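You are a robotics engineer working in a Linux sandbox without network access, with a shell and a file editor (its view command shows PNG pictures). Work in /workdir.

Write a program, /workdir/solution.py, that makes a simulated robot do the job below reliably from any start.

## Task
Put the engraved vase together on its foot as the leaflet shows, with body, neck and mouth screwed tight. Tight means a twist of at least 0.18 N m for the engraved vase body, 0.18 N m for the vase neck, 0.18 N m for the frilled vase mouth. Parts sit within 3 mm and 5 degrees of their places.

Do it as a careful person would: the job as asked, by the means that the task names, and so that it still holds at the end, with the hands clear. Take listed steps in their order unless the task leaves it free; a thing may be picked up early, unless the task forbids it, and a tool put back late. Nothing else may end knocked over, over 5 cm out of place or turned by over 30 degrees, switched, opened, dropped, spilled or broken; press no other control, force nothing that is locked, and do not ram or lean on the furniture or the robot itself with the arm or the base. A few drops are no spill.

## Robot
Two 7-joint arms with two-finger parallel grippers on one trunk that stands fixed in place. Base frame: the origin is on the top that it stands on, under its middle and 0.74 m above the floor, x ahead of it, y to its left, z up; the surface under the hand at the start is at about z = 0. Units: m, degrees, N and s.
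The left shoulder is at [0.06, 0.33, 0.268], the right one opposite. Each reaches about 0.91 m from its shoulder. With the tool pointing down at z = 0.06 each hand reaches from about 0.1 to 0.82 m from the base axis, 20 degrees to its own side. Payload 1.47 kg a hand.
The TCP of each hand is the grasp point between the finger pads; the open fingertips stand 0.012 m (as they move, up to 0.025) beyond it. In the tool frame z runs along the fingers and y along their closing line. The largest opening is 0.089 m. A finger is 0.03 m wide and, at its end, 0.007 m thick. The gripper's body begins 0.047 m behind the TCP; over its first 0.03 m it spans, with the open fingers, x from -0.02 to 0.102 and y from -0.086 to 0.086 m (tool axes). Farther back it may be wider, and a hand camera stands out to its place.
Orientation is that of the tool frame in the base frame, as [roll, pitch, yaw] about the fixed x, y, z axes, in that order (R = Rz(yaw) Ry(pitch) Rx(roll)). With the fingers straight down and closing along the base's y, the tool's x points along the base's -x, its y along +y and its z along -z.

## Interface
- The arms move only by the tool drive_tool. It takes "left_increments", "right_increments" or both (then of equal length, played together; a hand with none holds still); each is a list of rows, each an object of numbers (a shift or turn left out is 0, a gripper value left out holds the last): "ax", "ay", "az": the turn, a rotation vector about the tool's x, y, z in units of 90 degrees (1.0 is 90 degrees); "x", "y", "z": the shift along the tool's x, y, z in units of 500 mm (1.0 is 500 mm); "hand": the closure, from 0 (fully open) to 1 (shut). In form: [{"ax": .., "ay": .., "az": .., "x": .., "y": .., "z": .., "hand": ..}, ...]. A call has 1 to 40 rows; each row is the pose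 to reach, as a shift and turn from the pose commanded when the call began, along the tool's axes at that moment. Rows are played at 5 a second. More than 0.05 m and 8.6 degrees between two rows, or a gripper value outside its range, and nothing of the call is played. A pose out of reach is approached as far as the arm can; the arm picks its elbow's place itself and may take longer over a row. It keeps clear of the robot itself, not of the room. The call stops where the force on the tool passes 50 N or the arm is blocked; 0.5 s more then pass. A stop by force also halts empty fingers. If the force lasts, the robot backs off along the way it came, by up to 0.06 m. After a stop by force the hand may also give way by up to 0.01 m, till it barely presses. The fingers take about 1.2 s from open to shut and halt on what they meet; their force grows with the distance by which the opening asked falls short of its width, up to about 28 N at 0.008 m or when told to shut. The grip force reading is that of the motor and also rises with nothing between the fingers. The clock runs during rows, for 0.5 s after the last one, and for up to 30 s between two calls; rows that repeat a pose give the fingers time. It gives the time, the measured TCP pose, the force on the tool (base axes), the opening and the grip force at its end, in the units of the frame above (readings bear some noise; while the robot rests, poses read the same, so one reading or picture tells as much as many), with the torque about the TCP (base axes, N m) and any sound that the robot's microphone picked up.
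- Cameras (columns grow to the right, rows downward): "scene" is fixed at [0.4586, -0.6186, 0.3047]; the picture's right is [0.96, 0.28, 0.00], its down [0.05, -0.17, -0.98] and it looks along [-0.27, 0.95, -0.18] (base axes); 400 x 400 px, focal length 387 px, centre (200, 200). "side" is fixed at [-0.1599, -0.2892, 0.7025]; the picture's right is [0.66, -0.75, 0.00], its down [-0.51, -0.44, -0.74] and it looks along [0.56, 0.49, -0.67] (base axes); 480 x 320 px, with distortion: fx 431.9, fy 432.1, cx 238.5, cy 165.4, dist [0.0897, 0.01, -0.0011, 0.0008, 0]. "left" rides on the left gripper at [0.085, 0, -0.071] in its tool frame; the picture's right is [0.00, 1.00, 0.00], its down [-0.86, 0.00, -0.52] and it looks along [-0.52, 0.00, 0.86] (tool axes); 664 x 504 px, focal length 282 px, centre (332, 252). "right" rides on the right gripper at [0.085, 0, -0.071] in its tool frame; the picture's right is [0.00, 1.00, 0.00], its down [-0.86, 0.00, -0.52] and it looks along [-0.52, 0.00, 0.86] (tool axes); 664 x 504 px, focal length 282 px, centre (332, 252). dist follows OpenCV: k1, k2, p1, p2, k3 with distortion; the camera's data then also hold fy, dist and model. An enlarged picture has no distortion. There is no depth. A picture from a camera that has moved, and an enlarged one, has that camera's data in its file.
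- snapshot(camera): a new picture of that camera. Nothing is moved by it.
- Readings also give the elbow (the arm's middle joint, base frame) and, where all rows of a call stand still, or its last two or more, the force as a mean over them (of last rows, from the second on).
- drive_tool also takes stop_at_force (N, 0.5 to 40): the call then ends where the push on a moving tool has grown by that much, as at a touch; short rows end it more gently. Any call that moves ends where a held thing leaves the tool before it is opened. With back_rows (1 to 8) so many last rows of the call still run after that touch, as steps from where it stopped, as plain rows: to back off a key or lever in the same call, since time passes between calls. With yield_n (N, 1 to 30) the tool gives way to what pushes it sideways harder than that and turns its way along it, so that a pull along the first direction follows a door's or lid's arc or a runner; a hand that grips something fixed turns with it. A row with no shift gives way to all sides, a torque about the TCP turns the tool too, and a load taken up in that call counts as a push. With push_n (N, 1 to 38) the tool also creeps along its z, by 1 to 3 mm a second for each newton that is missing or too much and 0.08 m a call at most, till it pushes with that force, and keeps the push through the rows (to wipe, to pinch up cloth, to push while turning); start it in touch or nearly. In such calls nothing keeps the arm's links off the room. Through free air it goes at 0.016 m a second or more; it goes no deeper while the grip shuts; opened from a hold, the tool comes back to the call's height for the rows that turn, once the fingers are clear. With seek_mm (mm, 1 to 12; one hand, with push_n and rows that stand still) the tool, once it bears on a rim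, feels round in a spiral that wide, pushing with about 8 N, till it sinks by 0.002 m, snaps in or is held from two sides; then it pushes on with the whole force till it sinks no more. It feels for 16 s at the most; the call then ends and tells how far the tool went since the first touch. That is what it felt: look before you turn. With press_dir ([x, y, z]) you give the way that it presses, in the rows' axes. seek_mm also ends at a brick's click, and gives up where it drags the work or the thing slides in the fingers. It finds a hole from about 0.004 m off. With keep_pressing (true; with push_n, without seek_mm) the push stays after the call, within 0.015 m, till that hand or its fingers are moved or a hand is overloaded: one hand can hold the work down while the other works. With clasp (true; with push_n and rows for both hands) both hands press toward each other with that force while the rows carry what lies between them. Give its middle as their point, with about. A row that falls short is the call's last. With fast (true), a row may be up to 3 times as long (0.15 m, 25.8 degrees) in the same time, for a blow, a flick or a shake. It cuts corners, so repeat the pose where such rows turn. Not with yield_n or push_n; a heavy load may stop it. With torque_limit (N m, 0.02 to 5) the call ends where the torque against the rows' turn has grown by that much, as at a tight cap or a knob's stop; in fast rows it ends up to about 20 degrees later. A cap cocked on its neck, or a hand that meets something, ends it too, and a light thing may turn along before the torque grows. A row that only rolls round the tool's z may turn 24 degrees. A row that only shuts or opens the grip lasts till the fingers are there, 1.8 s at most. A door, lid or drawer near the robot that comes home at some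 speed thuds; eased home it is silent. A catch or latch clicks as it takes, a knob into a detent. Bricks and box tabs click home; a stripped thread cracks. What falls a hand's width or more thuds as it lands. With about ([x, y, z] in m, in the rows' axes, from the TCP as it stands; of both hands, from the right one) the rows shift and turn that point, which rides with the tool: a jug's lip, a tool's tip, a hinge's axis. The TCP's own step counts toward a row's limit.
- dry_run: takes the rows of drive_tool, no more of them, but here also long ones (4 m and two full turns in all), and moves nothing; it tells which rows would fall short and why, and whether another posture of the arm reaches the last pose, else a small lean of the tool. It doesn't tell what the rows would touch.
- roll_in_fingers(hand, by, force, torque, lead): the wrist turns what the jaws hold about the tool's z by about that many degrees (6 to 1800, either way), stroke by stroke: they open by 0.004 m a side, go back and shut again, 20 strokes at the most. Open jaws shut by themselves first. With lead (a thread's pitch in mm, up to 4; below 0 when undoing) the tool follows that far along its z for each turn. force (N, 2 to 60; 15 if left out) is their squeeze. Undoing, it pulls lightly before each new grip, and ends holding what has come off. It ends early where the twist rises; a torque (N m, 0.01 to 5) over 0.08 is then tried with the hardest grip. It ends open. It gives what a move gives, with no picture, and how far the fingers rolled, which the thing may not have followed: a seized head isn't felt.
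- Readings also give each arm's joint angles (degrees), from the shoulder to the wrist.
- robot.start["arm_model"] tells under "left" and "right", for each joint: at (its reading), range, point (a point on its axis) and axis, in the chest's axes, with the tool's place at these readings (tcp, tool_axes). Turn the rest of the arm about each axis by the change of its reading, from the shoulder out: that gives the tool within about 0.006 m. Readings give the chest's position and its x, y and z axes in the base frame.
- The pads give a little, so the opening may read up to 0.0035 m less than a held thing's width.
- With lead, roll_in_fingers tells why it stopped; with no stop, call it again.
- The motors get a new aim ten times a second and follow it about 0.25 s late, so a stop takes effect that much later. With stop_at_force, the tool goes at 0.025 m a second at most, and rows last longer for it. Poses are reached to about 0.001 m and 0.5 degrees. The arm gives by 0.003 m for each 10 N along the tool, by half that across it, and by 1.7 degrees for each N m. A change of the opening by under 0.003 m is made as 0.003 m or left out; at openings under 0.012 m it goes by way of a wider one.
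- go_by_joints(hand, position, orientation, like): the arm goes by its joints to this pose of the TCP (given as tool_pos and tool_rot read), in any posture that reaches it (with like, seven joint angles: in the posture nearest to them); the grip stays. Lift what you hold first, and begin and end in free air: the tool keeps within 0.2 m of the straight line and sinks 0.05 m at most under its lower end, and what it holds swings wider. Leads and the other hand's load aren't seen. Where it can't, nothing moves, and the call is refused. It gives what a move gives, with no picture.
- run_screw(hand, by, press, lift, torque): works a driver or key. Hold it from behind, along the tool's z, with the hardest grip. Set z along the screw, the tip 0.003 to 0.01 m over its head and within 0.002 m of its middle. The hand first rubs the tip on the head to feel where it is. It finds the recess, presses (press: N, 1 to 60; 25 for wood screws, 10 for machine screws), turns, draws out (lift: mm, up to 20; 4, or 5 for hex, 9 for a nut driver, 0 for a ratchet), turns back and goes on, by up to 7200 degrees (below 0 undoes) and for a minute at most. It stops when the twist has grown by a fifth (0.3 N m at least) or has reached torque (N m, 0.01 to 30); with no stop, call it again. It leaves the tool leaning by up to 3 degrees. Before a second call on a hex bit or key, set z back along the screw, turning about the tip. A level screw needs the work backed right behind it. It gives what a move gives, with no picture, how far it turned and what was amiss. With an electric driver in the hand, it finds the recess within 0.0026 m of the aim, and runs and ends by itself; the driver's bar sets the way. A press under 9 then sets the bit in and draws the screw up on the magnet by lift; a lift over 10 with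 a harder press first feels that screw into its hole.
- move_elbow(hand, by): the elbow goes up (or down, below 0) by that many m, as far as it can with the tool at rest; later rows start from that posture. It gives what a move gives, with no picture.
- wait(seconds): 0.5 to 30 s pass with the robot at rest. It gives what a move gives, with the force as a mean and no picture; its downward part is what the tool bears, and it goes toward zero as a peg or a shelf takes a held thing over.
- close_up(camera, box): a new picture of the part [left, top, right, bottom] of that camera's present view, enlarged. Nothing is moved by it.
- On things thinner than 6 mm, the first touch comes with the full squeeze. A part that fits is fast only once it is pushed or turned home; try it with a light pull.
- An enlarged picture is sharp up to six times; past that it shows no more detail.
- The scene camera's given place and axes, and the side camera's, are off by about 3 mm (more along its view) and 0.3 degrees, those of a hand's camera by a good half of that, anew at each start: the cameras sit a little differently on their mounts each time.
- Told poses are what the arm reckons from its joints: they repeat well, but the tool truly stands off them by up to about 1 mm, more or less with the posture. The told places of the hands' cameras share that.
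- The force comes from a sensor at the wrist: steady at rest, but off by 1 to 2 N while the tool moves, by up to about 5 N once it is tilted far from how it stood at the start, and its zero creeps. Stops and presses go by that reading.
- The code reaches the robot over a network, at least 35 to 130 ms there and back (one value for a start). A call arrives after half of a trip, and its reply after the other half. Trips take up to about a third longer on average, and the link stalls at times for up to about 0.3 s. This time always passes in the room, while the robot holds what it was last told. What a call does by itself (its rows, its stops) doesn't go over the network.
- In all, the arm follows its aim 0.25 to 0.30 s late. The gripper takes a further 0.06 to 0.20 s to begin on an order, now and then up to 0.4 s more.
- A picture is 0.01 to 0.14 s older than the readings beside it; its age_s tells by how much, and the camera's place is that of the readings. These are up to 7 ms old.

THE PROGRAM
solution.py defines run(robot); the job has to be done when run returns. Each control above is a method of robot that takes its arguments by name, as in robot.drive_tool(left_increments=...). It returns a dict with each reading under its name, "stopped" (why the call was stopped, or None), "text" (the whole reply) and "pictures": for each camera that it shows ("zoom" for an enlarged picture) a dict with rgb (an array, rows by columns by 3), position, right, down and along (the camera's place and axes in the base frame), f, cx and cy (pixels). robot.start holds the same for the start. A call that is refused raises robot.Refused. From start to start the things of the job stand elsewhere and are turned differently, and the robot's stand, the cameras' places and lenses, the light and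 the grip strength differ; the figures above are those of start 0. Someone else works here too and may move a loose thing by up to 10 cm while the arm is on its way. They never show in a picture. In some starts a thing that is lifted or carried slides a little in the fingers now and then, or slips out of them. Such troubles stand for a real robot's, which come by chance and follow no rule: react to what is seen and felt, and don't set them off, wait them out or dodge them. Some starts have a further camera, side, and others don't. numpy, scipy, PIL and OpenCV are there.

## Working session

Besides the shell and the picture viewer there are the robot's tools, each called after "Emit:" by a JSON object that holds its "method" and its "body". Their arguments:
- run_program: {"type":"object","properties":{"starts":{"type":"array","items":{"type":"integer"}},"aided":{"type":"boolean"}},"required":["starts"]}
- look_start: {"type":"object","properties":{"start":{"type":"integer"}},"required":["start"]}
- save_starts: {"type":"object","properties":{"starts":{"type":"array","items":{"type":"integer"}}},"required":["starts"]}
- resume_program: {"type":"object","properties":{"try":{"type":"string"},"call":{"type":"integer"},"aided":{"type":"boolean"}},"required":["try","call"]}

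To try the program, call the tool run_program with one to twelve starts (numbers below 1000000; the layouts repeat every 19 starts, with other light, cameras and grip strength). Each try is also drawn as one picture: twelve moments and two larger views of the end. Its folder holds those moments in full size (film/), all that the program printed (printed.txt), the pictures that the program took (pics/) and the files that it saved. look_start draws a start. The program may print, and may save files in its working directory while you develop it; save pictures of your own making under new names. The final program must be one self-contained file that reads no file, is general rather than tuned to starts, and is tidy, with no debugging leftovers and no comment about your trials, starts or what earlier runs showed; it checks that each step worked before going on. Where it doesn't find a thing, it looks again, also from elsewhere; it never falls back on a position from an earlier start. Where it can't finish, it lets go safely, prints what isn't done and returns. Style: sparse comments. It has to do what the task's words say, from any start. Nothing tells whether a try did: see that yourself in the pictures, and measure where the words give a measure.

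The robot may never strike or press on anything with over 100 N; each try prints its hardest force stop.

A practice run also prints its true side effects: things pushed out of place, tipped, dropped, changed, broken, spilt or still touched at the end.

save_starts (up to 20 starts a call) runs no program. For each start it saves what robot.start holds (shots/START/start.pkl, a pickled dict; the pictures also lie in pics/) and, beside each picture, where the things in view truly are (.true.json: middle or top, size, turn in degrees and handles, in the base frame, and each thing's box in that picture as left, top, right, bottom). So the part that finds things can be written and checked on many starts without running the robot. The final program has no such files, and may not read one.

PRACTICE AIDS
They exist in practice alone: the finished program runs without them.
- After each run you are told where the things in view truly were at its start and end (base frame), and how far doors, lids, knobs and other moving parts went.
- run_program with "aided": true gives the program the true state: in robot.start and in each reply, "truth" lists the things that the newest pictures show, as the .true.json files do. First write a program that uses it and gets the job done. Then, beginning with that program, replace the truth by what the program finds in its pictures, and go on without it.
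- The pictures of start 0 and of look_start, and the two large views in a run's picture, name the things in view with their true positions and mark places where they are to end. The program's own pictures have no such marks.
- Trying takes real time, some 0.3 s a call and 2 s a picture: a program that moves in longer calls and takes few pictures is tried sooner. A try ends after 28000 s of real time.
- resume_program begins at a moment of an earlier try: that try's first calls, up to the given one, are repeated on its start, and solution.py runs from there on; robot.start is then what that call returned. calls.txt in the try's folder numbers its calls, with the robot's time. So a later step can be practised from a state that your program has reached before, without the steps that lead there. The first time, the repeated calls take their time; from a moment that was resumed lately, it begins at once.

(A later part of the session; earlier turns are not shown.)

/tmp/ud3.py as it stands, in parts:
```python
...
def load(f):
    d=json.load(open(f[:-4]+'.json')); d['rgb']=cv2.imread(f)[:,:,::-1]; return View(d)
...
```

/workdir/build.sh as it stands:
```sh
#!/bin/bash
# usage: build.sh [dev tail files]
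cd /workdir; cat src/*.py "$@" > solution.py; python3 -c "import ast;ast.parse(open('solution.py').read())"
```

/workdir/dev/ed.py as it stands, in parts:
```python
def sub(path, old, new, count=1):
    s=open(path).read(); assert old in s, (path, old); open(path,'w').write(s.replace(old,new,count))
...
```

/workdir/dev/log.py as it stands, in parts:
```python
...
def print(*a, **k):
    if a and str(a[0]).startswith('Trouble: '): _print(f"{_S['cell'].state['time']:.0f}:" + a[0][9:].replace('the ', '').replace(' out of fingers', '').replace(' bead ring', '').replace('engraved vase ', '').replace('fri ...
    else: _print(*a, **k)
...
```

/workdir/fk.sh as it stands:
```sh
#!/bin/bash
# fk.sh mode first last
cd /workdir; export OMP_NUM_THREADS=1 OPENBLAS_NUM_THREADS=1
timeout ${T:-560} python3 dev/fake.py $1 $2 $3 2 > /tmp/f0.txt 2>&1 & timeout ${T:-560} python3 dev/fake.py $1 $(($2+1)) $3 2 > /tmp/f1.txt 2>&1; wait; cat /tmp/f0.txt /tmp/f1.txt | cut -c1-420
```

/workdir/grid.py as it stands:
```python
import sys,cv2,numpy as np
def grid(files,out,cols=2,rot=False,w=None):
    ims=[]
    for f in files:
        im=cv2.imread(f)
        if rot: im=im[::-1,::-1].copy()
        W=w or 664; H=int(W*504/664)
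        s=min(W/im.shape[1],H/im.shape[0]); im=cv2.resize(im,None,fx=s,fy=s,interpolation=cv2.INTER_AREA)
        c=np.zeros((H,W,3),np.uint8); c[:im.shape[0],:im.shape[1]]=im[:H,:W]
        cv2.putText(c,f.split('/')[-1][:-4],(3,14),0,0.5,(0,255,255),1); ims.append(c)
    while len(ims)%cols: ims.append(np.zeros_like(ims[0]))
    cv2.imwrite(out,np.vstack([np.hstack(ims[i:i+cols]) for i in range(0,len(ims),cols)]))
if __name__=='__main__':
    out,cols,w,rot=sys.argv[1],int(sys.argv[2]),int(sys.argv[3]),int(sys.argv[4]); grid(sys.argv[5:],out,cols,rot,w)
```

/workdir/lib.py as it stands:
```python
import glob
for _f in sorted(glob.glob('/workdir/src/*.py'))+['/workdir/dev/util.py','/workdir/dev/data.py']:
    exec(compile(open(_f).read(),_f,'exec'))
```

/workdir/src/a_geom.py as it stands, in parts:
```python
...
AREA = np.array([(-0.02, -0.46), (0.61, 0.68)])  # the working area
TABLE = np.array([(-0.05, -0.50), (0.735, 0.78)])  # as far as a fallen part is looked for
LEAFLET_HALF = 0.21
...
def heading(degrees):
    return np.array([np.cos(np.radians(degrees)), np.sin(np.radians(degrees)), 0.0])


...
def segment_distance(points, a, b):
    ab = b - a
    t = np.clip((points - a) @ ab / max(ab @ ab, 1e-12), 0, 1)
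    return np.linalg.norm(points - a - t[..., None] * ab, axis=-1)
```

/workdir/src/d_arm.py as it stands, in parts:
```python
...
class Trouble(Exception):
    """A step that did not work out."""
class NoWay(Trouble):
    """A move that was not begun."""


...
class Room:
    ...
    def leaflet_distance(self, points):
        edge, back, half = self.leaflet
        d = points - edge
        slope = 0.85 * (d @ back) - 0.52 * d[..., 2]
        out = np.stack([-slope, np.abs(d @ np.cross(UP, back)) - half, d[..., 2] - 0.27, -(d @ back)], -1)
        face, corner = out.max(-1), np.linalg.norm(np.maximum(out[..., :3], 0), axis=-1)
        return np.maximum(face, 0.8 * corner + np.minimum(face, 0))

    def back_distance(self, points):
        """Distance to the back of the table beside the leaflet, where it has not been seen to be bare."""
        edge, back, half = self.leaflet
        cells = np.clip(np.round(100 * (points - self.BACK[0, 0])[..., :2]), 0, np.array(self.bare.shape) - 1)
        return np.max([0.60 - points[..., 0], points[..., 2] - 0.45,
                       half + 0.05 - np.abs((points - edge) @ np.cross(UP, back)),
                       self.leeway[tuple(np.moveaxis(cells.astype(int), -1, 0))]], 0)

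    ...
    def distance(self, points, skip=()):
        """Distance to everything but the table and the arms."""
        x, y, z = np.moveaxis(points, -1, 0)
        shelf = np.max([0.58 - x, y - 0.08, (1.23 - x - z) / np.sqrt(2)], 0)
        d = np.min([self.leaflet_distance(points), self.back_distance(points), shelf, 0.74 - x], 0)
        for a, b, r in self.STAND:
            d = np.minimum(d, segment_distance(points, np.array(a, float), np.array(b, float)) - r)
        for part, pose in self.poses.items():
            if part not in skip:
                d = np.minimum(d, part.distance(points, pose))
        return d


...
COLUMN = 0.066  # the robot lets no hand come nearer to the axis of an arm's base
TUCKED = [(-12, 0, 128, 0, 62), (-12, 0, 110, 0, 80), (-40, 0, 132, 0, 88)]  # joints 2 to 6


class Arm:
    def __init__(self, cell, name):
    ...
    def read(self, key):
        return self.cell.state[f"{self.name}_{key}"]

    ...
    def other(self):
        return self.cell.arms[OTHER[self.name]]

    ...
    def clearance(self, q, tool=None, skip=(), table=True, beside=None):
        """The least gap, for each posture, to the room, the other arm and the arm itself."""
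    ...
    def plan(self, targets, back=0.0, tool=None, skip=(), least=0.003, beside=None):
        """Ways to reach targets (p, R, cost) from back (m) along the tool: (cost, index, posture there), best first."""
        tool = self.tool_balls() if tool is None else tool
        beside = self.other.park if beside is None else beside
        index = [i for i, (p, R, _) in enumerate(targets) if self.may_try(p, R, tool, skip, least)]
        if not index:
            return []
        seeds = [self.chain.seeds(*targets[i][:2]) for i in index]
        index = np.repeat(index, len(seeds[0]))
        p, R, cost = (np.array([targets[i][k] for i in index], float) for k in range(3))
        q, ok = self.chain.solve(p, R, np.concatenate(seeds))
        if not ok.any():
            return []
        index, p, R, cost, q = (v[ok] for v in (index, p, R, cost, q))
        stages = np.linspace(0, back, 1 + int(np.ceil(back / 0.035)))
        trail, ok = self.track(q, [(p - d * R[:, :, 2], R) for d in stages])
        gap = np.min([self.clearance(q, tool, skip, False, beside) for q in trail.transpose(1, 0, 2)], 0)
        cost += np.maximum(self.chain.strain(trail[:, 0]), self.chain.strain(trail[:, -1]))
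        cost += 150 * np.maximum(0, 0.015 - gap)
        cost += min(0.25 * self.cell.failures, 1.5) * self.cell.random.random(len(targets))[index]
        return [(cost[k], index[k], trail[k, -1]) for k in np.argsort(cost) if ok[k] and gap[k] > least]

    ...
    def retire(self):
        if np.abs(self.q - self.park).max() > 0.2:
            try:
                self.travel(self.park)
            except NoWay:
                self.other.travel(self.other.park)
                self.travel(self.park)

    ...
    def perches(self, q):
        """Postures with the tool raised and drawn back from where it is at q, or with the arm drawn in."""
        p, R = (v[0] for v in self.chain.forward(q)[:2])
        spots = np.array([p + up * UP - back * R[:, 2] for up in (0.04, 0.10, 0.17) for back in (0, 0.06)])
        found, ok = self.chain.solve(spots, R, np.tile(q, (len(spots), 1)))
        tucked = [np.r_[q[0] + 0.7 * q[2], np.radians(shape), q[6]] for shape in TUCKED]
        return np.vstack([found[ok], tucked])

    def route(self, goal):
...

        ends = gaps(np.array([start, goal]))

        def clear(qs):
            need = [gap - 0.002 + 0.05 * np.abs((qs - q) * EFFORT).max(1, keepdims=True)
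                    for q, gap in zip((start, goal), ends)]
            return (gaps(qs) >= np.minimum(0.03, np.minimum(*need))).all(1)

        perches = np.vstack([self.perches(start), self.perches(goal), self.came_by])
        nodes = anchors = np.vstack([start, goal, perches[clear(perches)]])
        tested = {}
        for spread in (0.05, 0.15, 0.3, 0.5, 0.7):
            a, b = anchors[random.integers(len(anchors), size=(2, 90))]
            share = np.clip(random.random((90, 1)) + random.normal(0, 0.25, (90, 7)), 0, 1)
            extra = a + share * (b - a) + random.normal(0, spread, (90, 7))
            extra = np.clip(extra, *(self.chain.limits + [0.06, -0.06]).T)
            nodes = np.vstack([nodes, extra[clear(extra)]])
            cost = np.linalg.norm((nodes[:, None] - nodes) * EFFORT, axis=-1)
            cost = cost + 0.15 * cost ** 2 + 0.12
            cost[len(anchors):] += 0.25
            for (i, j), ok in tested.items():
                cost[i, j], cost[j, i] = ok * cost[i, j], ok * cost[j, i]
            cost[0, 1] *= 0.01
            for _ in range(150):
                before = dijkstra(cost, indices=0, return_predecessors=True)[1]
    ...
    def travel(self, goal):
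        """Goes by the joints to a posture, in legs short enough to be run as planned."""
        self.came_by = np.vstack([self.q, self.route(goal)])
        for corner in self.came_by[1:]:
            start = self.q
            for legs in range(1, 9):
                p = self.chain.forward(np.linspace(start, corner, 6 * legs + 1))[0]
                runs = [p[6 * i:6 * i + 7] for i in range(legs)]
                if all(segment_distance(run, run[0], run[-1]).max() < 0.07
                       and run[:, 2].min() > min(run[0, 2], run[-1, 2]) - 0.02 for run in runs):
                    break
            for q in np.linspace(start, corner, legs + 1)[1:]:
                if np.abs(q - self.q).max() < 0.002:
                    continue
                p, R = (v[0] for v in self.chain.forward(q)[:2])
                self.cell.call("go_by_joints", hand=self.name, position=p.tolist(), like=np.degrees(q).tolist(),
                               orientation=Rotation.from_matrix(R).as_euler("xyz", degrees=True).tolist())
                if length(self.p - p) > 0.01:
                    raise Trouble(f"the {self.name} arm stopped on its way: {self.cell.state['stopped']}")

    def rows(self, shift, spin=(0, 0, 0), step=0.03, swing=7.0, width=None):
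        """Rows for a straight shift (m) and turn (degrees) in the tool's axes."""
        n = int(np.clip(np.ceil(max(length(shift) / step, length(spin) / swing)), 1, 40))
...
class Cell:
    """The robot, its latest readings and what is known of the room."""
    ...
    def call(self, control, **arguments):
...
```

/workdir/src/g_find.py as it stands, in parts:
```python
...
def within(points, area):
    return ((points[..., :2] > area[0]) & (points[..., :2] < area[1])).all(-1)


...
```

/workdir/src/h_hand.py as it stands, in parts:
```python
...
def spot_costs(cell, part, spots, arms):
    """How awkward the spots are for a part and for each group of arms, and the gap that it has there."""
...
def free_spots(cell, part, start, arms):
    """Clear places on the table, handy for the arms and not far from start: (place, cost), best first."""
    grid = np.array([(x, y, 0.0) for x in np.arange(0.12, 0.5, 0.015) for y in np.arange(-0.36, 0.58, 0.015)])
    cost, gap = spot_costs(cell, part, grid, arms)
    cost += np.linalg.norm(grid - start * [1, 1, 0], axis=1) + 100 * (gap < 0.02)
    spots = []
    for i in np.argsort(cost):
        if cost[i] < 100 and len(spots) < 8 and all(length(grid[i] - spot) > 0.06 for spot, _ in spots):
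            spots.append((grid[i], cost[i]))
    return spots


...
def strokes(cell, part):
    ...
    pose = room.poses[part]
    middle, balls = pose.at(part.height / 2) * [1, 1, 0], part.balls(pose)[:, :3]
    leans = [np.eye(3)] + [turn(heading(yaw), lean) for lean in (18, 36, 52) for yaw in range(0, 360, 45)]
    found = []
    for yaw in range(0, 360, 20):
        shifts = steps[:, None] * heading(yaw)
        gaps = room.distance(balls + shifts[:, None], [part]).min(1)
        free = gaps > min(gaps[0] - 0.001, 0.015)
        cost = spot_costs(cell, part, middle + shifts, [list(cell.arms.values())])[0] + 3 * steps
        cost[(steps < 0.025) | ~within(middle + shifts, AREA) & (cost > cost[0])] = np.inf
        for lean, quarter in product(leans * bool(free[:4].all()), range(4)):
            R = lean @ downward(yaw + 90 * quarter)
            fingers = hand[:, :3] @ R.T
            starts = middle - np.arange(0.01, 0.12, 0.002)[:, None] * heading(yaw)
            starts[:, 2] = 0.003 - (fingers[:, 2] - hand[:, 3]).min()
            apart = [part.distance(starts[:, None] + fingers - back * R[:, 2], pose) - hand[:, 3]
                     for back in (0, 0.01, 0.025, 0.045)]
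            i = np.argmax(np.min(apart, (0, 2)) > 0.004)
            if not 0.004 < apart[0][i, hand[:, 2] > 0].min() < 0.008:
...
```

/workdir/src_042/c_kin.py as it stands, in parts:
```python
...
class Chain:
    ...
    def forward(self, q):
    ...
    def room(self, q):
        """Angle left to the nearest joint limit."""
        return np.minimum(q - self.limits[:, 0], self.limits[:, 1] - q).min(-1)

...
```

```bash
cd /workdir; awk '$1>=865 && $1<=900' runs/046_start122/log.txt | cut -c1-420; cat runs/046_start122/printed.txt | tail -5 | cut -c1-600
```

```text
  866.7 #598        . l drive n13 d=[ 0.6  0.  48.8] az=0.0 {'stop_at_force': 5} -> [ 178.9 -119.2   39.8] [179.9, -0.2, -0.2] j7=-76 F=[0.3, -0.3, -0.2] T=[0.07, 0.06, -0.03] w=48.9 g=0.0  
  868.1 #599        . l drive n1 d=[0. 0. 0.] az=0.0 w=15  -> [ 178.9 -119.3   39.8] [179.8, -0.2, -0.2] j7=-76 F=[0.0, -0.4, -0.1] T=[0.07, 0.03, -0.04] w=26.5 g=27.6  
  869.0 #600        . l drive n1 d=[  0.1   0.1 -20. ] az=0.0  -> [ 179.1 -118.5   59.1] [179.9, -0.2, -0.2] j7=-76 F=[0.5, -0.7, -1.0] T=[0.12, 0.09, -0.03] w=26.5 g=28.0  
  870.0 #601        . l drive n2 d=[ -0.   0. -40.] az=0.0  -> [ 179.  -118.6  100. ] [179.9, -0.2, -0.2] j7=-76 F=[0.0, -0.2, -0.7] T=[0.05, 0.02, -0.03] w=26.5 g=28.0  
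  870.0 #602        [59] look_in_hand vase neck ([ 178.6 -118.7   61.2] [ 0.009 -0.     1.   ]) [0.87, 0.89, 0.89] centre [ 178.8 -118.7   85.7] true ([0.179, -0.119, 0.085], 150.0, 0) in hand ([ 0.8 -0.1 39.6] [ 0.007  0.002 -1.   ])
  871.6 #603    . l go_by   -> [ 179.1 -118.2  200.4] [179.9, -0.2, -0.2] j7=-75 F=[-0.1, -0.3, -0.8] T=[0.07, 0.0, -0.03] w=26.5 g=27.7  
  873.3 #604    . l go_by   -> [ 363.1 -124.3  271.5] [179.9, 0.1, 63.6] j7=-120 F=[0.2, -0.6, -0.7] T=[0.1, 0.05, -0.03] w=26.5 g=27.8  
  877.4 #605    . l go_by   -> [598.4 125.2 302.5] [-160.0, -20.6, -40.7] j7=-0 F=[0.2, -0.9, -1.4] T=[0.15, 0.01, 0.03] w=26.5 g=28.5  
  880.9 #606    . l go_by   -> [619.3 379.8 315.7] [-175.3, 49.4, -150.2] j7=119 F=[0.4, -0.9, -2.1] T=[0.16, -0.07, 0.09] w=26.5 g=27.7  
  880.9 #607    CALL go_by_joints raised go_by_joints was refused: it found no way there; nothing moved
  885.5 #608    . l go_by   -> [565.5 328.8 240.5] [172.0, 43.4, -45.9] j7=25 F=[-0.6, 3.5, -1.0] T=[-0.26, 0.04, 0.2] w=26.5 g=27.7 stopped (left hand): the arm was blocked (hand on something outside); the commanded pose i ['the left wrist leant on something, up to 103 N', 'hardest press of base, trunk or arm so far: 59 N', 'stops so far: 1', 'stopped (left hand): the arm was blocked (hand on something outside); the
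  885.5 #608    !! put_on Trouble('the left arm stopped on its way: stopped (left hand): the arm was blocked (hand on something outside); the commanded pose is now the measured one') 
  885.5 #608  > recover  vase neck  the left arm stopped on its way: stopped (left hand): the ar
  885.5 #608    > lay_aside left
  885.5 #608      > put_down left 
  889.1 #609        . l go_by   -> [486.8 310.5 170.4] [174.9, -8.2, -100.0] j7=105 F=[0.1, -0.1, -0.8] T=[0.03, 0.04, -0.04] w=26.5 g=28.2  ['the left wrist leant on something, up to 13 N', 'hardest press of base, trunk or arm so far: 59 N', 'stops so far: 1']
  890.4 #610        . l go_by   -> [494.5 496.7 109.2] [179.8, -0.5, -90.2] j7=112 F=[0.0, -0.4, -1.1] T=[0.08, 0.02, -0.04] w=26.5 g=28.1  ['hardest press of base, trunk or arm so far: 59 N', 'stops so far: 1']
  890.4 #611        [60] look_in_hand vase neck ([494.1 495.9  69.7] [0.001 0.    1.   ]) [0.92, 0.92, 0.92] centre [494.1 495.9  94.2] true ([0.495, 0.496, 0.094], 60.0, 0) in hand ([ 0.9 -0.1 39.5] [ 0.007  0.001 -1.   ])
  891.8 #612        . l drive n2 d=[ 0.2 -0.6 39.7] az=0.0  -> [495.7 496.1  70.6] [-180.0, -0.5, -90.3] j7=112 F=[0.3, -0.4, -0.5] T=[0.09, 0.06, -0.04] w=26.5 g=27.7  ['hardest press of base, trunk or arm so far: 59 N', 'stops so far: 1']
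  894.2 #613        . l drive n9 d=[-0.3  0.8 26.1] az=0.0 {'stop_at_force': 4} -> [494.9 495.9  44. ] [179.9, -0.5, -90.2] j7=112 F=[0.0, -0.2, -1.0] T=[0.05, 0.03, -0.04] w=26.5 g=27.9  ['hardest press of base, trunk or arm so far: 59 N', 'stops so far: 1']
  897.2 #614        . l drive n15 d=[-0.3 -0.   8.5] az=0.0 {'stop_at_force': 3} -> [494.5 495.9  39.6] [179.9, -0.5, -90.2] j7=112 F=[0.2, -0.3, 0.1] T=[0.08, 0.06, -0.04] w=26.5 g=28.3 stopped in row 12 (left hand): the force on the tool changed by as much as was asked; the  ['hardest press of base, trunk or arm so far: 59 N', 'stops so far: 1']
  898.9 #615        . l drive n7 d=[-0.3 -0.4  4.1] az=0.0 {'stop_at_force': 3} -> [494.5 495.8  39.6] [179.9, -0.5, -90.2] j7=112 F=[0.2, -0.4, 0.2] T=[0.1, 0.05, -0.04] w=26.5 g=27.7 stopped in row 5 (left hand): the force on the tool changed by as much as was asked; the c ['hardest press of base, trunk or arm so far: 59 N', 'stops so far: 1']
DROP base neck ([0.077, -0.42], 0); 886:left arm stopped on its way: stopped (left hand): arm was blocked (han;  neck twist 0.32; 1125:small slipped; 1148:small slipped; 1211:small slipped; 1290:
DROP vase mouth ([0.353, -0.025], 66); 1368:
DROP leaflet mouth ([0.482, -0.033], 37); 1493:mouth is not on its seat; 1628:mouth is not on its seat; 1724:no hand could take mouth as it lay; 1780:no hand could take mouth as it lay; 1833:no hand could take mouth as it lay; 1880:no hand could take mouth as it lay; 1964:
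DROP base mouth ([0.2, -0.428], 180); 2040:no hand could take mouth as it lay; 2132:no hand could take mouth as it lay; 2228:no hand could take mouth as it lay; 2298:no hand could take mouth as it lay; 2369:no hand could take mouth as it lay; 2424:no hand could take mouth as it lay; 2468:no hand could take mouth as it lay; Not done: put on the frilled vase mouth; screw the frilled vase mouth tight
t 2468.4
```

```bash
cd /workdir
python3 - <<'E'
import pickle,numpy as np,glob
s=pickle.load(open(sorted(glob.glob('shots/*/start.pkl'))[0],'rb'))
print(s['arm_model']['left']['range'])
E
cat dev/fake.py | head -150; python3 grid.py v/c9_room.png 2 600 0 start0/pics/000_scene.png start0/pics/000_side.png
```

```text
[[-175.0, 175.0], [-116.0, 118.0], [-175.0, 175.0], [-3.0, 181.0], [-175.0, 175.0], [-95.0, 178.0], [-175.0, 175.0]]
"""Kinematic stand-in: checks planning only. usage: fake.py mode first last [step]"""
import sys,time,linecache,traceback; sys.path.insert(0,'/workdir')
import lib
from lib import *
G=Cell.call.__globals__
class Fake:
    class Refused(Exception): pass
    def __init__(s,n):
        s.start=pickle.load(open(f'/workdir/shots/{n}/start.pkl','rb')); s.t=0; s.warn=[]; s.moves=0; s.joint=0
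    def set(s,h,q,w=None):
        a=s.cell.arms[h]; p,R=(v[0] for v in a.chain.forward(q)[:2])
        r={f'{h}_joint angles':np.degrees(q).tolist(),f'{h}_tool_pos':p.tolist(),f'{h}_tool_rot':Rotation.from_matrix(R).as_euler('xyz',degrees=True).tolist(),'stopped':None}
        if w is not None: r[f'{h}_grip_width']=w
        return r
    def go_by_joints(s,hand,position,orientation,like):
        a=s.cell.arms[hand]; s.moves+=1; s.joint+=np.abs(a.q-np.radians(like)).max()
        return s.set(hand,np.radians(like))
    def wait(s,seconds): return {'stopped':None}
    def drive_tool(s,left_increments=None,right_increments=None,about=(0,0,0),**k):
        h='left' if left_increments else 'right'; rows=left_increments or right_increments
        a=s.cell.arms[h]; p0,R0,q=a.p,a.R,a.q; w=None; lp,lR=p0,R0; about=np.array(about)
        for r in rows:
            D=Rotation.from_rotvec(np.radians(90*np.array([r['ax'],r['ay'],r['az']]))).as_matrix()
            R=R0@D; p=p0+R0@(0.5*np.array([r['x'],r['y'],r['z']])+about-D@about)
            v=Rotation.from_matrix(lR.T@R).as_rotvec(degrees=True)
            if length(p-lp)>0.05 or length(v)>(24 if length(v[:2])<1e-6 else 8.6): s.note('row too long'); raise s.Refused('row')
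            lp,lR=p,R
            if length(v[:2])<2: q=q+np.r_[np.zeros(6),a.chain.roll_sense*np.radians(v[2])]
            q2,ok=a.chain.solve(p,R,q,30)
            if not ok[0] or np.abs(q2[0]-q).max()>0.8: s.note(f'ik {h} {np.degrees(q2[0]).round()}')
            q=q2[0]
            if 'hand' in r: w=(1-r['hand'])*FULL
        gap=a.clearance(q,hand_balls(a.width if w is None else w),list(s.cell.room.poses),False)[0]
        if gap<-0.001: s.note(f'gap {gap:.3f}')
        return s.set(h,q,w)
    def note(s,t):
        w=[f.name for f in traceback.extract_stack() if f.name in 'pick put_down calibrate hand_over lower_on_stud hold_body take_hold screw_home start_thread look_down back_out lay_aside'.split()]
        t='/'.join(w)+':'+t
        if not any(x.split(':')[0]==t.split(':')[0] for x in s.warn): s.warn.append(t)
_jaws=Arm.jaws
def jaws(self,width):
    f=sys._getframe(1); line=linecache.getline(f.f_code.co_filename,f.f_lineno)
    if '- 0.012' in line: width+=0.012
    if '0.035' in line: width=0.052
    return _jaws(self,width)
Arm.jaws=jaws
Eye.at=Eye.close=Eye.whole=lambda *a,**k:None
def _cal(self,*a): self.calibrated=True
Eye.calibrate=_cal
G['look_at']=lambda arm,part: arm.cell.room.poses[part]
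G['look_in_hand']=lambda arm: None
def look_down(arm,shape,pose,e):
    arm.wind(-20); arm.wind(-STROKE); return pose,1.0
G['look_down']=look_down
class Sw:
    def __init__(s,*a):pass
    def slide(s,part,pose,*a): return pose,1
G['Sweep']=Sw; G['fit']=lambda v,part,pose,*a:(pose,1.0)
G['bear_down']=lambda *a:None; G['draw_tight']=lambda *a:0.35; G['steady']=lambda a:True
G['find_leaflet']=lambda v:(0,None)
G["scan"]=lambda arm,view,wanted,doubted:{p:(arm.cell.room.poses.get(p) or arm.cell.robot.true[p]) for p in wanted if p in arm.cell.robot.true}
_push=G['push']
def push(arm,goal,force,step=0.001):
    if sys._getframe(1).f_code.co_name=='lower_on_stud':
        goal=goal+(0.008+0.004*(arm.held in PITCH))*UP
    if sys._getframe(1).f_code.co_name=='put_down' and step<0.001: goal=goal+0.004*UP
    return _push(arm,goal,force,step)
G['push']=push
_shift=G['shift']
def shift(cell,part,spots):
    cell.robot.shifts.append(part.name.split()[-1 if 'vase' in part.name else 0]); return _shift(cell,part,spots)
G['shift']=shift
def trial(n,mode,seed=0):
    rb=Fake(n); rb.shifts=[]; out=[]; rng=np.random.default_rng(seed*100+n)
    class C(Cell):
        def __init__(s,r):
            Cell.__init__(s,r); r.cell=s
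            for a in s.arms.values(): s.state.update(r.set(a.name,a.q))
            load_truth(s,truth_of(n).values())
            def place(part,tilt,far):
                for _ in range(200):
                    old=s.room.poses[part]; c=old.at(part.height/2)+far*heading(rng.uniform(0,360))
                    new=part.at_rest(c,part.rest_tilt(old) if tilt is None else tilt,bearing(old.axis) if tilt is None else rng.uniform(0,360))
                    b=part.balls(new)[:,:3]
                    if s.room.distance(b,[part]).min()>0.02 and min(np.linalg.norm((b-a.base)[:,:2],axis=1).min() for a in s.arms.values())>0.09 and b[:,0].min()>0.03:
                        s.room.poses[part]=new; out.append(f'{part.name}@{c[:2].round(2)}/{tilt}'); return
            if 'm' in mode: place(PARTS[rng.integers(8)],None,0.095)
            if 'd' in mode:
                part,tilt=[(MOUTH,66.9),(MOUTH,180),(SHOULDER,180),(BODY,84.7),(NECK,99.9)][rng.integers(5)]
                place(part,tilt,rng.uniform(0,0.12))
            r.true=dict(s.room.poses); s.room.poses={}
    G['Cell']=C; G['print']=lambda *a:out.append(str(a[0]).replace('Trouble: ','')[:60]+(''.join('/'+f.name for f in traceback.extract_tb(sys.exc_info()[2])[1:]) if sys.exc_info()[2] else ''))
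    t=time.time()
    try: G['run'](rb)
    except Exception: out.append(traceback.format_exc()[-400:])
    G['Cell']=Cell
    o=[]; [o.append(x) for x in out if x not in o]
    print(n,seed,f'{time.time()-t:.0f}s moves {rb.moves} {rb.joint:.0f}',rb.shifts,'|'.join(o).replace('The vase is together and tight.','OK'),len(out),rb.warn or '',flush=True)
if __name__=='__main__':
    for k in range(*map(int,sys.argv[2:])): trial(k%19,sys.argv[1],k//19)
```

View /workdir/v/c9_room.png

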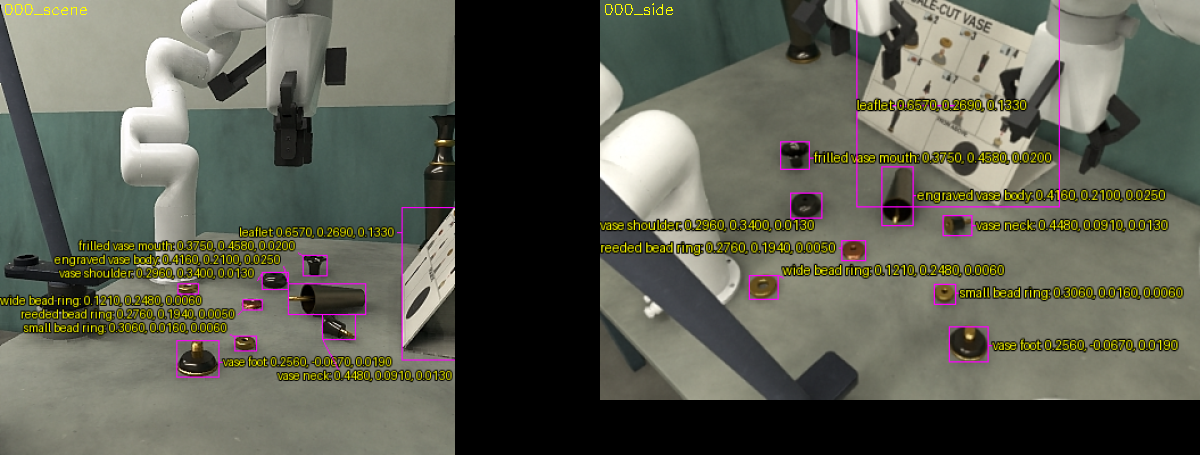

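```bash
cd /workdir; cat > dev/e18.py <<'E'
def run(robot):
    cell = Cell(robot); rng = np.random.default_rng(1)
    arm = cell.arms['left']; cell.room.leaflet = (np.array([0.55, 0.1, 0.0]), heading(0), 0.5)
    arm.other.retire()
    S = np.radians([25, -20.4, 33.5, 125, -42.6, 40, -118.8])
    print('S', arm.chain.forward(S)[0].round(3), arm.clearance(S))
    arm.travel(S)
    for n in range(45):
        size = 20 if n < 15 else 45 if n < 30 else 75
        for _ in range(20000):
            q = arm.q + np.radians(rng.uniform(-size, size, 7)) * [0.5, 0.5, 0.7, 0.5, 1, 1, 1.5]
            if not (-55 < np.degrees(q[5]) < 25 and arm.chain.room(q) > 0.06): continue
            qs = np.linspace(arm.q, q, 7); p = arm.chain.forward(qs)[0]
            if (p[-1, 2] > 0.33 and p[-1, 2] < 0.5 and 0.22 < p[-1, 0] < 0.38 and -0.2 < p[-1, 1] < 0.1 and arm.clearance(qs).min() > 0.03
                and segment_distance(p, p[0], p[-1]).max() < 0.07 and p[:, 2].min() > min(p[0, 2], p[-1, 2]) - 0.02): break
        else: print('none'); continue
        p, R = (v[0] for v in arm.chain.forward(q)[:2]); q0 = arm.q
        t0 = cell.call('wait', seconds=0.5)['time']
        try:
            r = cell.call("go_by_joints", hand='left', position=p.tolist(), like=np.degrees(q).tolist(), orientation=Rotation.from_matrix(R).as_euler("xyz", degrees=True).tolist())
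        except NoWay as e:
            print(n, 'refused', np.degrees(q0).round(), np.degrees(q).round()); continue
        dev = np.degrees(np.abs(arm.q - q).max())
        print(n, f"d{np.degrees(np.abs(q - q0).max()):.0f} t{r['time'] - t0:.1f} j6 {np.degrees(q[5]):.0f} dev {dev:.0f}", *([np.degrees(q0).round(), np.degrees(q).round(), np.degrees(arm.q).round()] if dev > 15 else []), r['stopped'] or '')
        if r['stopped']: break
E
./build.sh dev/util.py dev/e18.py; echo ok
```

```text
ok
```

Emit:
{"method": "run_program", "body": {"starts": [0], "aided": true}}

```text
start 0: the program ran to its end; ended at 132 s after 93 calls; force stops 0; side effects: none; picture: runs/051_start0/film.png
truly, at the start (base frame, m): vase foot middle [0.256, -0.067, 0.019], turned 98.0 degrees; wide bead ring middle [0.121, 0.248, 0.006], turned 90.0 degrees; vase shoulder middle [0.296, 0.34, 0.013], turned 130.0 degrees; reeded bead ring middle [0.276, 0.194, 0.005], turned 73.0 degrees; small bead ring middle [0.306, 0.016, 0.006], turned 123.0 degrees; engraved vase body middle [0.416, 0.21, 0.025], turned 34.0 degrees; vase neck middle [0.448, 0.091, 0.013], turned -27.0 degrees; frilled vase mouth middle [0.375, 0.458, 0.02], turned 12.0 degrees; leaflet middle [0.657, 0.269, 0.133], turned -95.0 degrees
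truly, at the end (base frame, m): vase foot middle [0.256, -0.067, 0.019], turned 98.0 degrees; wide bead ring middle [0.121, 0.248, 0.006], turned 90.0 degrees; vase shoulder middle [0.296, 0.34, 0.013], turned 130.0 degrees; reeded bead ring middle [0.276, 0.194, 0.005], turned 73.0 degrees; small bead ring middle [0.306, 0.016, 0.006], turned 123.0 degrees; engraved vase body middle [0.416, 0.21, 0.025], turned 34.0 degrees; vase neck middle [0.448, 0.091, 0.013], turned -27.0 degrees; frilled vase mouth middle [0.375, 0.458, 0.02], turned 12.0 degrees
S [[ 0.379 -0.079  0.401]] [0.1054]
0 d19 t1.2 j6 21 dev 1 
1 d21 t1.2 j6 14 dev 1 
2 d10 t1.0 j6 9 dev 1 
3 d16 t1.1 j6 13 dev 1 
4 d19 t1.2 j6 -3 dev 1 
5 d26 t1.3 j6 10 dev 2 
6 d15 t1.2 j6 6 dev 1 
7 d19 t1.2 j6 19 dev 0 
8 d10 t1.1 j6 9 dev 1 
9 d19 t1.2 j6 -0 dev 1 
10 d17 t1.1 j6 -11 dev 4 
11 d13 t1.2 j6 -11 dev 3 
12 d10 t1.0 j6 -6 dev 5 
13 d28 t1.5 j6 -21 dev 2 
14 d16 t1.2 j6 -22 dev 2 
15 d43 t1.7 j6 -52 dev 1 
16 d32 t1.4 j6 -51 dev 0 
17 d21 t1.2 j6 -29 dev 1 
18 d38 t1.5 j6 8 dev 1 
19 d39 t1.5 j6 14 dev 3 
20 d25 t1.4 j6 -11 dev 5 
21 d20 t1.3 j6 5 dev 1 
22 d20 t1.2 j6 21 dev 1 
23 d40 t1.6 j6 5 dev 1 
24 d44 t1.7 j6 23 dev 1 
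25 d29 t1.4 j6 -6 dev 4 
26 d26 t1.5 j6 8 dev 1 
27 d67 t2.1 j6 19 dev 1 
28 d31 t1.5 j6 -13 dev 4 
29 d35 t1.5 j6 21 dev 2 
30 d34 t1.4 j6 2 dev 10 
31 d45 t1.6 j6 -40 dev 2 
32 d62 t2.0 j6 -13 dev 4 
33 d55 t5.6 j6 -34 dev 214 [ 112.  -53.  -65.  139. -137.  -12.  -75.] [115. -73. -89. 147. -82. -34. -70.] [ 73. -43. -49. 152. 107.  56. 144.] 
34 d66 t2.1 j6 -10 dev 2 
35 d45 t1.6 j6 0 dev 2 
36 d64 t2.1 j6 3 dev 3 
37 d65 t2.1 j6 -18 dev 0 
38 d98 t2.7 j6 -45 dev 1 
39 d93 t2.5 j6 -31 dev 3 
40 d110 t3.2 j6 -1 dev 181 [  6. -43.  22. 170. -41. -30.  61.] [  16.  -74.   18.  159. -103.   -1.  171.] [ 60. -38.  25. 160.  78. -57.   3.] 
41 d51 t1.8 j6 -16 dev 1 
42 d98 t2.7 j6 -5 dev 5 
43 d52 t1.9 j6 -40 dev 1 
44 d60 t2.1 j6 -0 dev 4
```

```bash
cd /workdir
python3 - <<'E'
s=open('dev/fake.py').read()
if 'LIKES' not in s:
    s=s.replace("s.joint+=np.abs(a.q-np.radians(like)).max()\n","s.joint+=np.abs(a.q-np.radians(like)).max()\n        print(hand[0],*np.round(like),*np.round(np.degrees(a.q)),'/'.join(f.name for f in traceback.extract_stack()[-7:-4]),file=LIKES,flush=True)\n")
    s=s.replace("class Fake:","LIKES=open('/tmp/likes.txt','a')\nclass Fake:")
    open('dev/fake.py','w').write(s)
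E
./build.sh; rm -f /tmp/likes.txt; nproc; ./fk.sh n 0 19 | cut -c1-150
```

```text
2
0 0 18s moves 72 67 ['wide', 'body', 'neck', 'neck'] OK 1 
2 0 12s moves 67 73 ['body', 'neck'] OK 1 
4 0 20s moves 68 75 ['body', 'neck', 'neck'] OK 1 
6 0 29s moves 98 95 ['body', 'neck', 'neck', 'mouth'] OK 1 
8 0 38s moves 93 92 ['body', 'neck', 'neck'] OK 1 
10 0 22s moves 82 76 ['foot', 'body', 'neck'] OK 1 
12 0 20s moves 90 89 ['body', 'neck', 'neck'] OK 1 
14 0 16s moves 67 75 ['body', 'neck'] OK 1 
16 0 27s moves 90 93 ['foot', 'body', 'neck', 'neck', 'mouth'] OK 1 
18 0 17s moves 69 71 ['body', 'reeded', 'neck'] OK 1 
1 0 29s moves 92 89 ['body', 'neck'] OK 1 
3 0 46s moves 95 85 ['body', 'body', 'neck', 'neck'] OK 1 
5 0 18s moves 87 80 ['foot', 'body', 'neck'] OK 1 
7 0 31s moves 83 88 ['foot', 'body', 'neck'] OK 1 
9 0 15s moves 65 67 ['body', 'neck'] OK 1 
11 0 38s moves 102 98 ['foot', 'body', 'reeded', 'neck', 'neck'] OK 1 
13 0 25s moves 106 96 ['foot', 'body', 'neck', 'neck'] OK 1 
15 0 33s moves 87 85 ['foot', 'body', 'shoulder', 'neck', 'mouth'] OK 1 
17 0 13s moves 70 67 ['body', 'neck'] OK 1 
```

```bash
cd /workdir; cat > dev/likes.py <<'E'
import numpy as np,sys,collections
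rows=[l.split() for l in open(sys.argv[1] if len(sys.argv)>1 else '/tmp/likes.txt')]
rows=[r for r in rows if len(r)==16]
A=np.array([r[1:8] for r in rows],float); B=np.array([r[8:15] for r in rows],float)
print(len(A))
for p in (0,0.3,1,5,95,99,99.7,100): print(p,np.percentile(A,p,axis=0).round())
print('leg',np.percentile(np.abs(A-B),[50,95,99,100],axis=0).round())
odd=(A[:,1]<-50)|(np.abs(A[:,2])>70)|(A[:,3]>168)|(np.abs(A[:,4])>120)|(A[:,5]<12)|(A[:,5]>140)|(np.abs(A[:,6])>160)
print('odd',odd.sum())
for i in np.nonzero(odd)[0][:45]: print(rows[i][0],A[i].astype(int),rows[i][15])
E
python3 dev/likes.py
```

```text
1583
0 [ -96. -100.  -49.   35.  -90.  -73. -172.]
0.3 [ -79.  -46.  -42.   63.  -74.   -7. -155.]
1 [ -72.  -37.  -34.   77.  -42.   36. -151.]
5 [ -60.  -26.  -12.   93.  -14.   42. -142.]
95 [ 73.  41.  41. 147.  37.  92. 120.]
99 [ 96.  52.  53. 161.  69. 102. 147.]
99.7 [103.  56.  77. 170.  99. 107. 156.]
100 [128.  66. 121. 173. 105. 111. 165.]
leg [[ 31.   9.   1.   6.   1.   9.  48.]
 [ 62.  41.  27.  36.  29.  34. 119.]
 [ 72.  54.  41.  49.  57.  44. 194.]
 [134. 117.  58.  74.  86.  66. 267.]]
odd 26
r [ 95  36 -36 116  15   5  21] shift/carry/pick
l [ -2 -38  -1 173  -1  45  -2] put_on/fetch/pick
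r [100 -23 -20 169 -64  89 146] persist/tighten/hold_body
l [ -63   26   83  123  -39   92 -151] persist/look_round/survey
r [-62   9  76 130   9  88 -22] shift/carry/pick
r [-52  15  99 140  21  48 -44] shift/carry/pick
r [-43  20 121 150  32   9 -66] shift/carry/pick
r [ -2  33  79 151  29 -12 -75] shift/carry/pick
r [-43  34  88 134  14  33 -29] shift/carry/put_down
l [ -96  -25  -11  170   25   66 -151] shift/carry/pick
r [ 26 -69  -5 151 -11  80 147] persist/tighten/hold_body
r [  66 -100    7  158   -5   88  165] persist/tighten/hold_body
l [ 37 -37   0 173   0  45  57] put_on/fetch/pick
l [  27  -63  -43  173  -41   68 -118] put_on/fetch/pick
l [ 47 -42   3 171   2  51  67] put_on/fetch/pick
r [ 27  50  43  95  21   3 115] shift/carry/put_down
r [ 26  55  44  95  20   0 112] shift/carry/put_down
l [-68 -54  49 173  60  52 112] shift/carry/pick
l [ 96   0 -38 117  10  -7  12] shift/carry/put_down
l [ 99  21 -34 138   8 -40  18] shift/carry/put_down
l [101  41 -29 159   6 -73  24] shift/carry/put_down
l [ 99  20 -34 139   8 -40  18] put_on/fetch/pick
l [ 96   0 -38 117  10  -7  12] put_on/fetch/pick
r [  -6   -2   28  147   28   92 -172] persist/tighten/hold_body
l [ -37   -6   26  144   16   81 -168] shift/carry/pick
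l [ -37    0   27  146   14   73 -167] shift/carry/pick
```

```bash
cd /workdir; cat dev/ed.py; python3 - <<'E'
import sys; sys.path.insert(0,'dev')
from ed import *
sub(D,"""TUCKED = [(-12, 0, 128, 0, 62), (-12, 0, 110, 0, 80), (-40, 0, 132, 0, 88)]  # joints 2 to 6
""","""TUCKED = [(-12, 0, 128, 0, 62), (-12, 0, 110, 0, 80), (-40, 0, 132, 0, 88)]  # joints 2 to 6
# Joint angles to travel within: asked for an extreme posture, the robot may swing into quite another one.
FENCE = np.radians([(-160, -60, -95, 20, -140, 12, -162), (160, 95, 95, 174, 140, 145, 162)])
""")
sub(D,"""        gap = np.min([self.clearance(q, tool, skip, False, beside) for q in trail.transpose(1, 0, 2)], 0)
        cost +=""","""        ok &= ((trail[:, -1] > FENCE[0]) & (trail[:, -1] < FENCE[1])).all(1)
        gap = np.min([self.clearance(q, tool, skip, False, beside) for q in trail.transpose(1, 0, 2)], 0)
        cost +=""")
sub(D,"perches = np.vstack([self.perches(start), self.perches(goal), self.came_by])","perches = np.clip(np.vstack([self.perches(start), self.perches(goal), self.came_by]), *FENCE)")
sub(D,"""            extra = a + share * (b - a) + random.normal(0, spread, (90, 7))
            extra = np.clip(extra, *(self.chain.limits + [0.06, -0.06]).T)
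""","""            extra = np.clip(a + share * (b - a) + random.normal(0, spread, (90, 7)), *FENCE)
""")
sub(D,"""                    raise Trouble(f"the {self.name} arm stopped on its way: {self.cell.state['stopped']}")
""","""                    raise Trouble(f"the {self.name} arm stopped on its way: {self.cell.state['stopped']}")
                if np.abs(self.q - q).max() > 0.6:
                    raise NoWay(f"the {self.name} arm took another posture than planned")
""")
sub(D,'''    """A move that was not begun."""''','''    """A move that could not be made as planned; the arm is in free air."""''')
sub(D,"""        d = np.min([self.leaflet_distance(points), self.back_distance(points), shelf, 0.74 - x], 0)
""","""        wall = 0.74 - x - 0.15 * np.clip(z, 0, 0.15)
        d = np.min([self.leaflet_distance(points), self.back_distance(points), shelf, wall], 0)
""")
sub(A,"""TABLE = np.array(""","""OPEN = np.array([(0.12, -0.36), (0.50, 0.58)])  # where parts are put down
TABLE = np.array(""")
sub(H,"""    grid = np.array([(x, y, 0.0) for x in np.arange(0.12, 0.5, 0.015) for y in np.arange(-0.36, 0.58, 0.015)])
""","""    grid = np.array([(x, y, 0.0) for x, y in product(*(np.arange(*span, 0.015) for span in OPEN.T))])
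""")
sub(H,"""        cost = spot_costs(cell, part, middle + shifts, [list(cell.arms.values())])[0] + 3 * steps
        cost[(steps < 0.025) | ~within(middle + shifts, AREA) & (cost > cost[0])] = np.inf
""","""        spots = middle + shifts
        outside = np.linalg.norm(spots[:, :2] - np.clip(spots[:, :2], *OPEN), axis=1)
        cost = spot_costs(cell, part, spots, [list(cell.arms.values())])[0] + 3 * steps + 10 * outside
        cost[(steps < 0.025) | (outside > outside[0] + 0.002)] = np.inf
""")
E
grep -n "AREA" src/*.py | cut -c1-140; ./build.sh; rm -f /tmp/likes.txt; ./fk.sh n 0 19 | cut -c1-170; python3 dev/likes.py | head -14
```

```text
def sub(path, old, new, count=1):
    s=open(path).read(); assert old in s, (path, old); open(path,'w').write(s.replace(old,new,count))
def block(path, start, end, new):
    s=open(path).read(); i=s.index(start); j=s.index(end,i) if end else len(s); open(path,'w').write(s[:i]+new+s[j:])
A,B,C,D,E_,F,G,H,I=[f'/workdir/src/{n}.py' for n in 'a_geom b_parts c_kin d_arm e_view f_eye g_find h_hand i_build'.split()]
src/a_geom.py:19:AREA = np.array([(-0.02, -0.46), (0.61, 0.68)])  # the working area
src/e_view.py:156:        small = cv2.resize(view.image, None, fx=self.shrink, fy=self.shrink, interpolation=cv2.INTER_AREA)
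src/g_find.py:35:    free = within(spots, TABLE if cell.failures else AREA) & ~view.gripper_mask(pixels)
src/g_find.py:155:        if score > (0.36 if within(middle, AREA) else 0.45) and part not in found and all(
0 0 18s moves 73 65 ['wide', 'body', 'neck', 'neck'] OK 1 
2 0 13s moves 67 73 ['body', 'neck'] OK 1 
4 0 21s moves 68 75 ['body', 'neck', 'neck'] OK 1 
6 0 25s moves 95 89 ['body', 'neck', 'neck', 'mouth'] OK 1 
8 0 31s moves 97 89 ['body', 'neck', 'neck'] OK 1 ['screw_home/take_hold:gap -0.002', 'screw_home:gap -0.002', 'back_out:gap -0.002']
10 0 23s moves 87 77 ['foot', 'body', 'neck', 'mouth'] OK 1 
12 0 20s moves 88 89 ['body', 'neck', 'neck'] OK 1 
14 0 14s moves 63 73 ['body', 'neck'] OK 1 
16 0 25s moves 90 93 ['foot', 'body', 'neck', 'neck', 'mouth'] OK 1 
18 0 16s moves 70 72 ['body', 'reeded', 'neck'] OK 1 
1 0 31s moves 86 91 ['body', 'neck'] OK 1 
3 0 48s moves 95 85 ['body', 'body', 'neck', 'neck'] OK 1 
5 0 18s moves 87 80 ['foot', 'body', 'neck'] OK 1 
7 0 31s moves 83 88 ['foot', 'body', 'neck'] OK 1 
9 0 14s moves 65 67 ['body', 'neck'] OK 1 
11 0 35s moves 102 98 ['foot', 'body', 'reeded', 'neck', 'neck'] OK 1 
13 0 24s moves 106 96 ['foot', 'body', 'neck', 'neck'] OK 1 
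15 0 31s moves 87 85 ['foot', 'body', 'shoulder', 'neck', 'mouth'] OK 1 
17 0 12s moves 70 67 ['body', 'neck'] OK 1 
1579
0 [ -96.  -54.  -49.   35.  -90.   26. -162.]
0.3 [ -79.  -43.  -40.   64.  -74.   33. -153.]
1 [ -73.  -36.  -31.   77.  -38.   39. -151.]
5 [ -60.  -26.   -8.   92.  -13.   42. -142.]
95 [ 72.  41.  34. 147.  37.  92. 120.]
99 [ 94.  52.  50. 161.  60. 103. 147.]
99.7 [102.  57.  55. 169.  99. 113. 156.]
100 [128.  66.  95. 173. 105. 145. 162.]
leg [[ 32.   9.   1.   7.   1.   9.  48.]
 [ 62.  42.  26.  37.  29.  34. 117.]
 [ 72.  55.  42.  52.  62.  44. 192.]
 [134. 109.  96.  81.  89.  60. 267.]]
odd 10
```

```bash
cd /workdir; cat > dev/e18.py <<'E'
def run(robot):
    cell = Cell(robot); rng = np.random.default_rng(2)
    arm = cell.arms['left']; cell.room.leaflet = (np.array([0.55, 0.1, 0.0]), heading(0), 0.5)
    arm.other.retire()
    S = np.radians([25, -20.4, 33.5, 125, -42.6, 40, -118.8])
    arm.travel(S); count = 0; devs = []
    for n in range(260):
        size = 50
        Q = np.clip(arm.q + np.radians(rng.uniform(-size, size, (3000, 7))) * [0.8, 0.6, 0.8, 0.6, 1, 1, 2], *FENCE)
        P = arm.chain.forward(Q)[0]
        Q = Q[(P[:, 2] > 0.33) & (P[:, 2] < 0.48) & (P[:, 0] > 0.18) & (P[:, 0] < 0.36) & (P[:, 1] > -0.15) & (P[:, 1] < 0.5)]
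        for q in Q:
            qs = np.linspace(arm.q, q, 7); p = arm.chain.forward(qs)[0]
            if (segment_distance(p, p[0], p[-1]).max() < 0.07 and p[:, 2].min() > min(p[0, 2], p[-1, 2]) - 0.02 and arm.clearance(qs)[1:].min() > 0.03): break
        else: print('none'); continue
        p, R = (v[0] for v in arm.chain.forward(q)[:2]); q0 = arm.q
        t0 = cell.call('wait', seconds=0.5)['time']; count += 1
        try:
            r = cell.call("go_by_joints", hand='left', position=p.tolist(), like=np.degrees(q).tolist(), orientation=Rotation.from_matrix(R).as_euler("xyz", degrees=True).tolist())
        except NoWay as e:
            print(n, 'refused', np.degrees(q0).round(), np.degrees(q).round(), arm.clearance(qs).round(3)); continue
        dev = np.degrees(np.abs(arm.q - q).max()); d = np.degrees(np.abs(q - q0).max()); devs.append(dev)
        if dev > 15 or r['time'] - t0 > 1.5 + d / 45 or r['stopped']:
            print(n, f"d{d:.0f} t{r['time'] - t0:.1f} dev {dev:.0f}", np.degrees(q0).round(), np.degrees(q).round(), np.degrees(arm.q).round(), arm.clearance(qs).round(3), r['stopped'] or '')
        if r['stopped']: break
    print(count, np.percentile(devs, [50, 90, 99]))
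E
./build.sh dev/util.py dev/e18.py; echo ok
```

```text
ok
```

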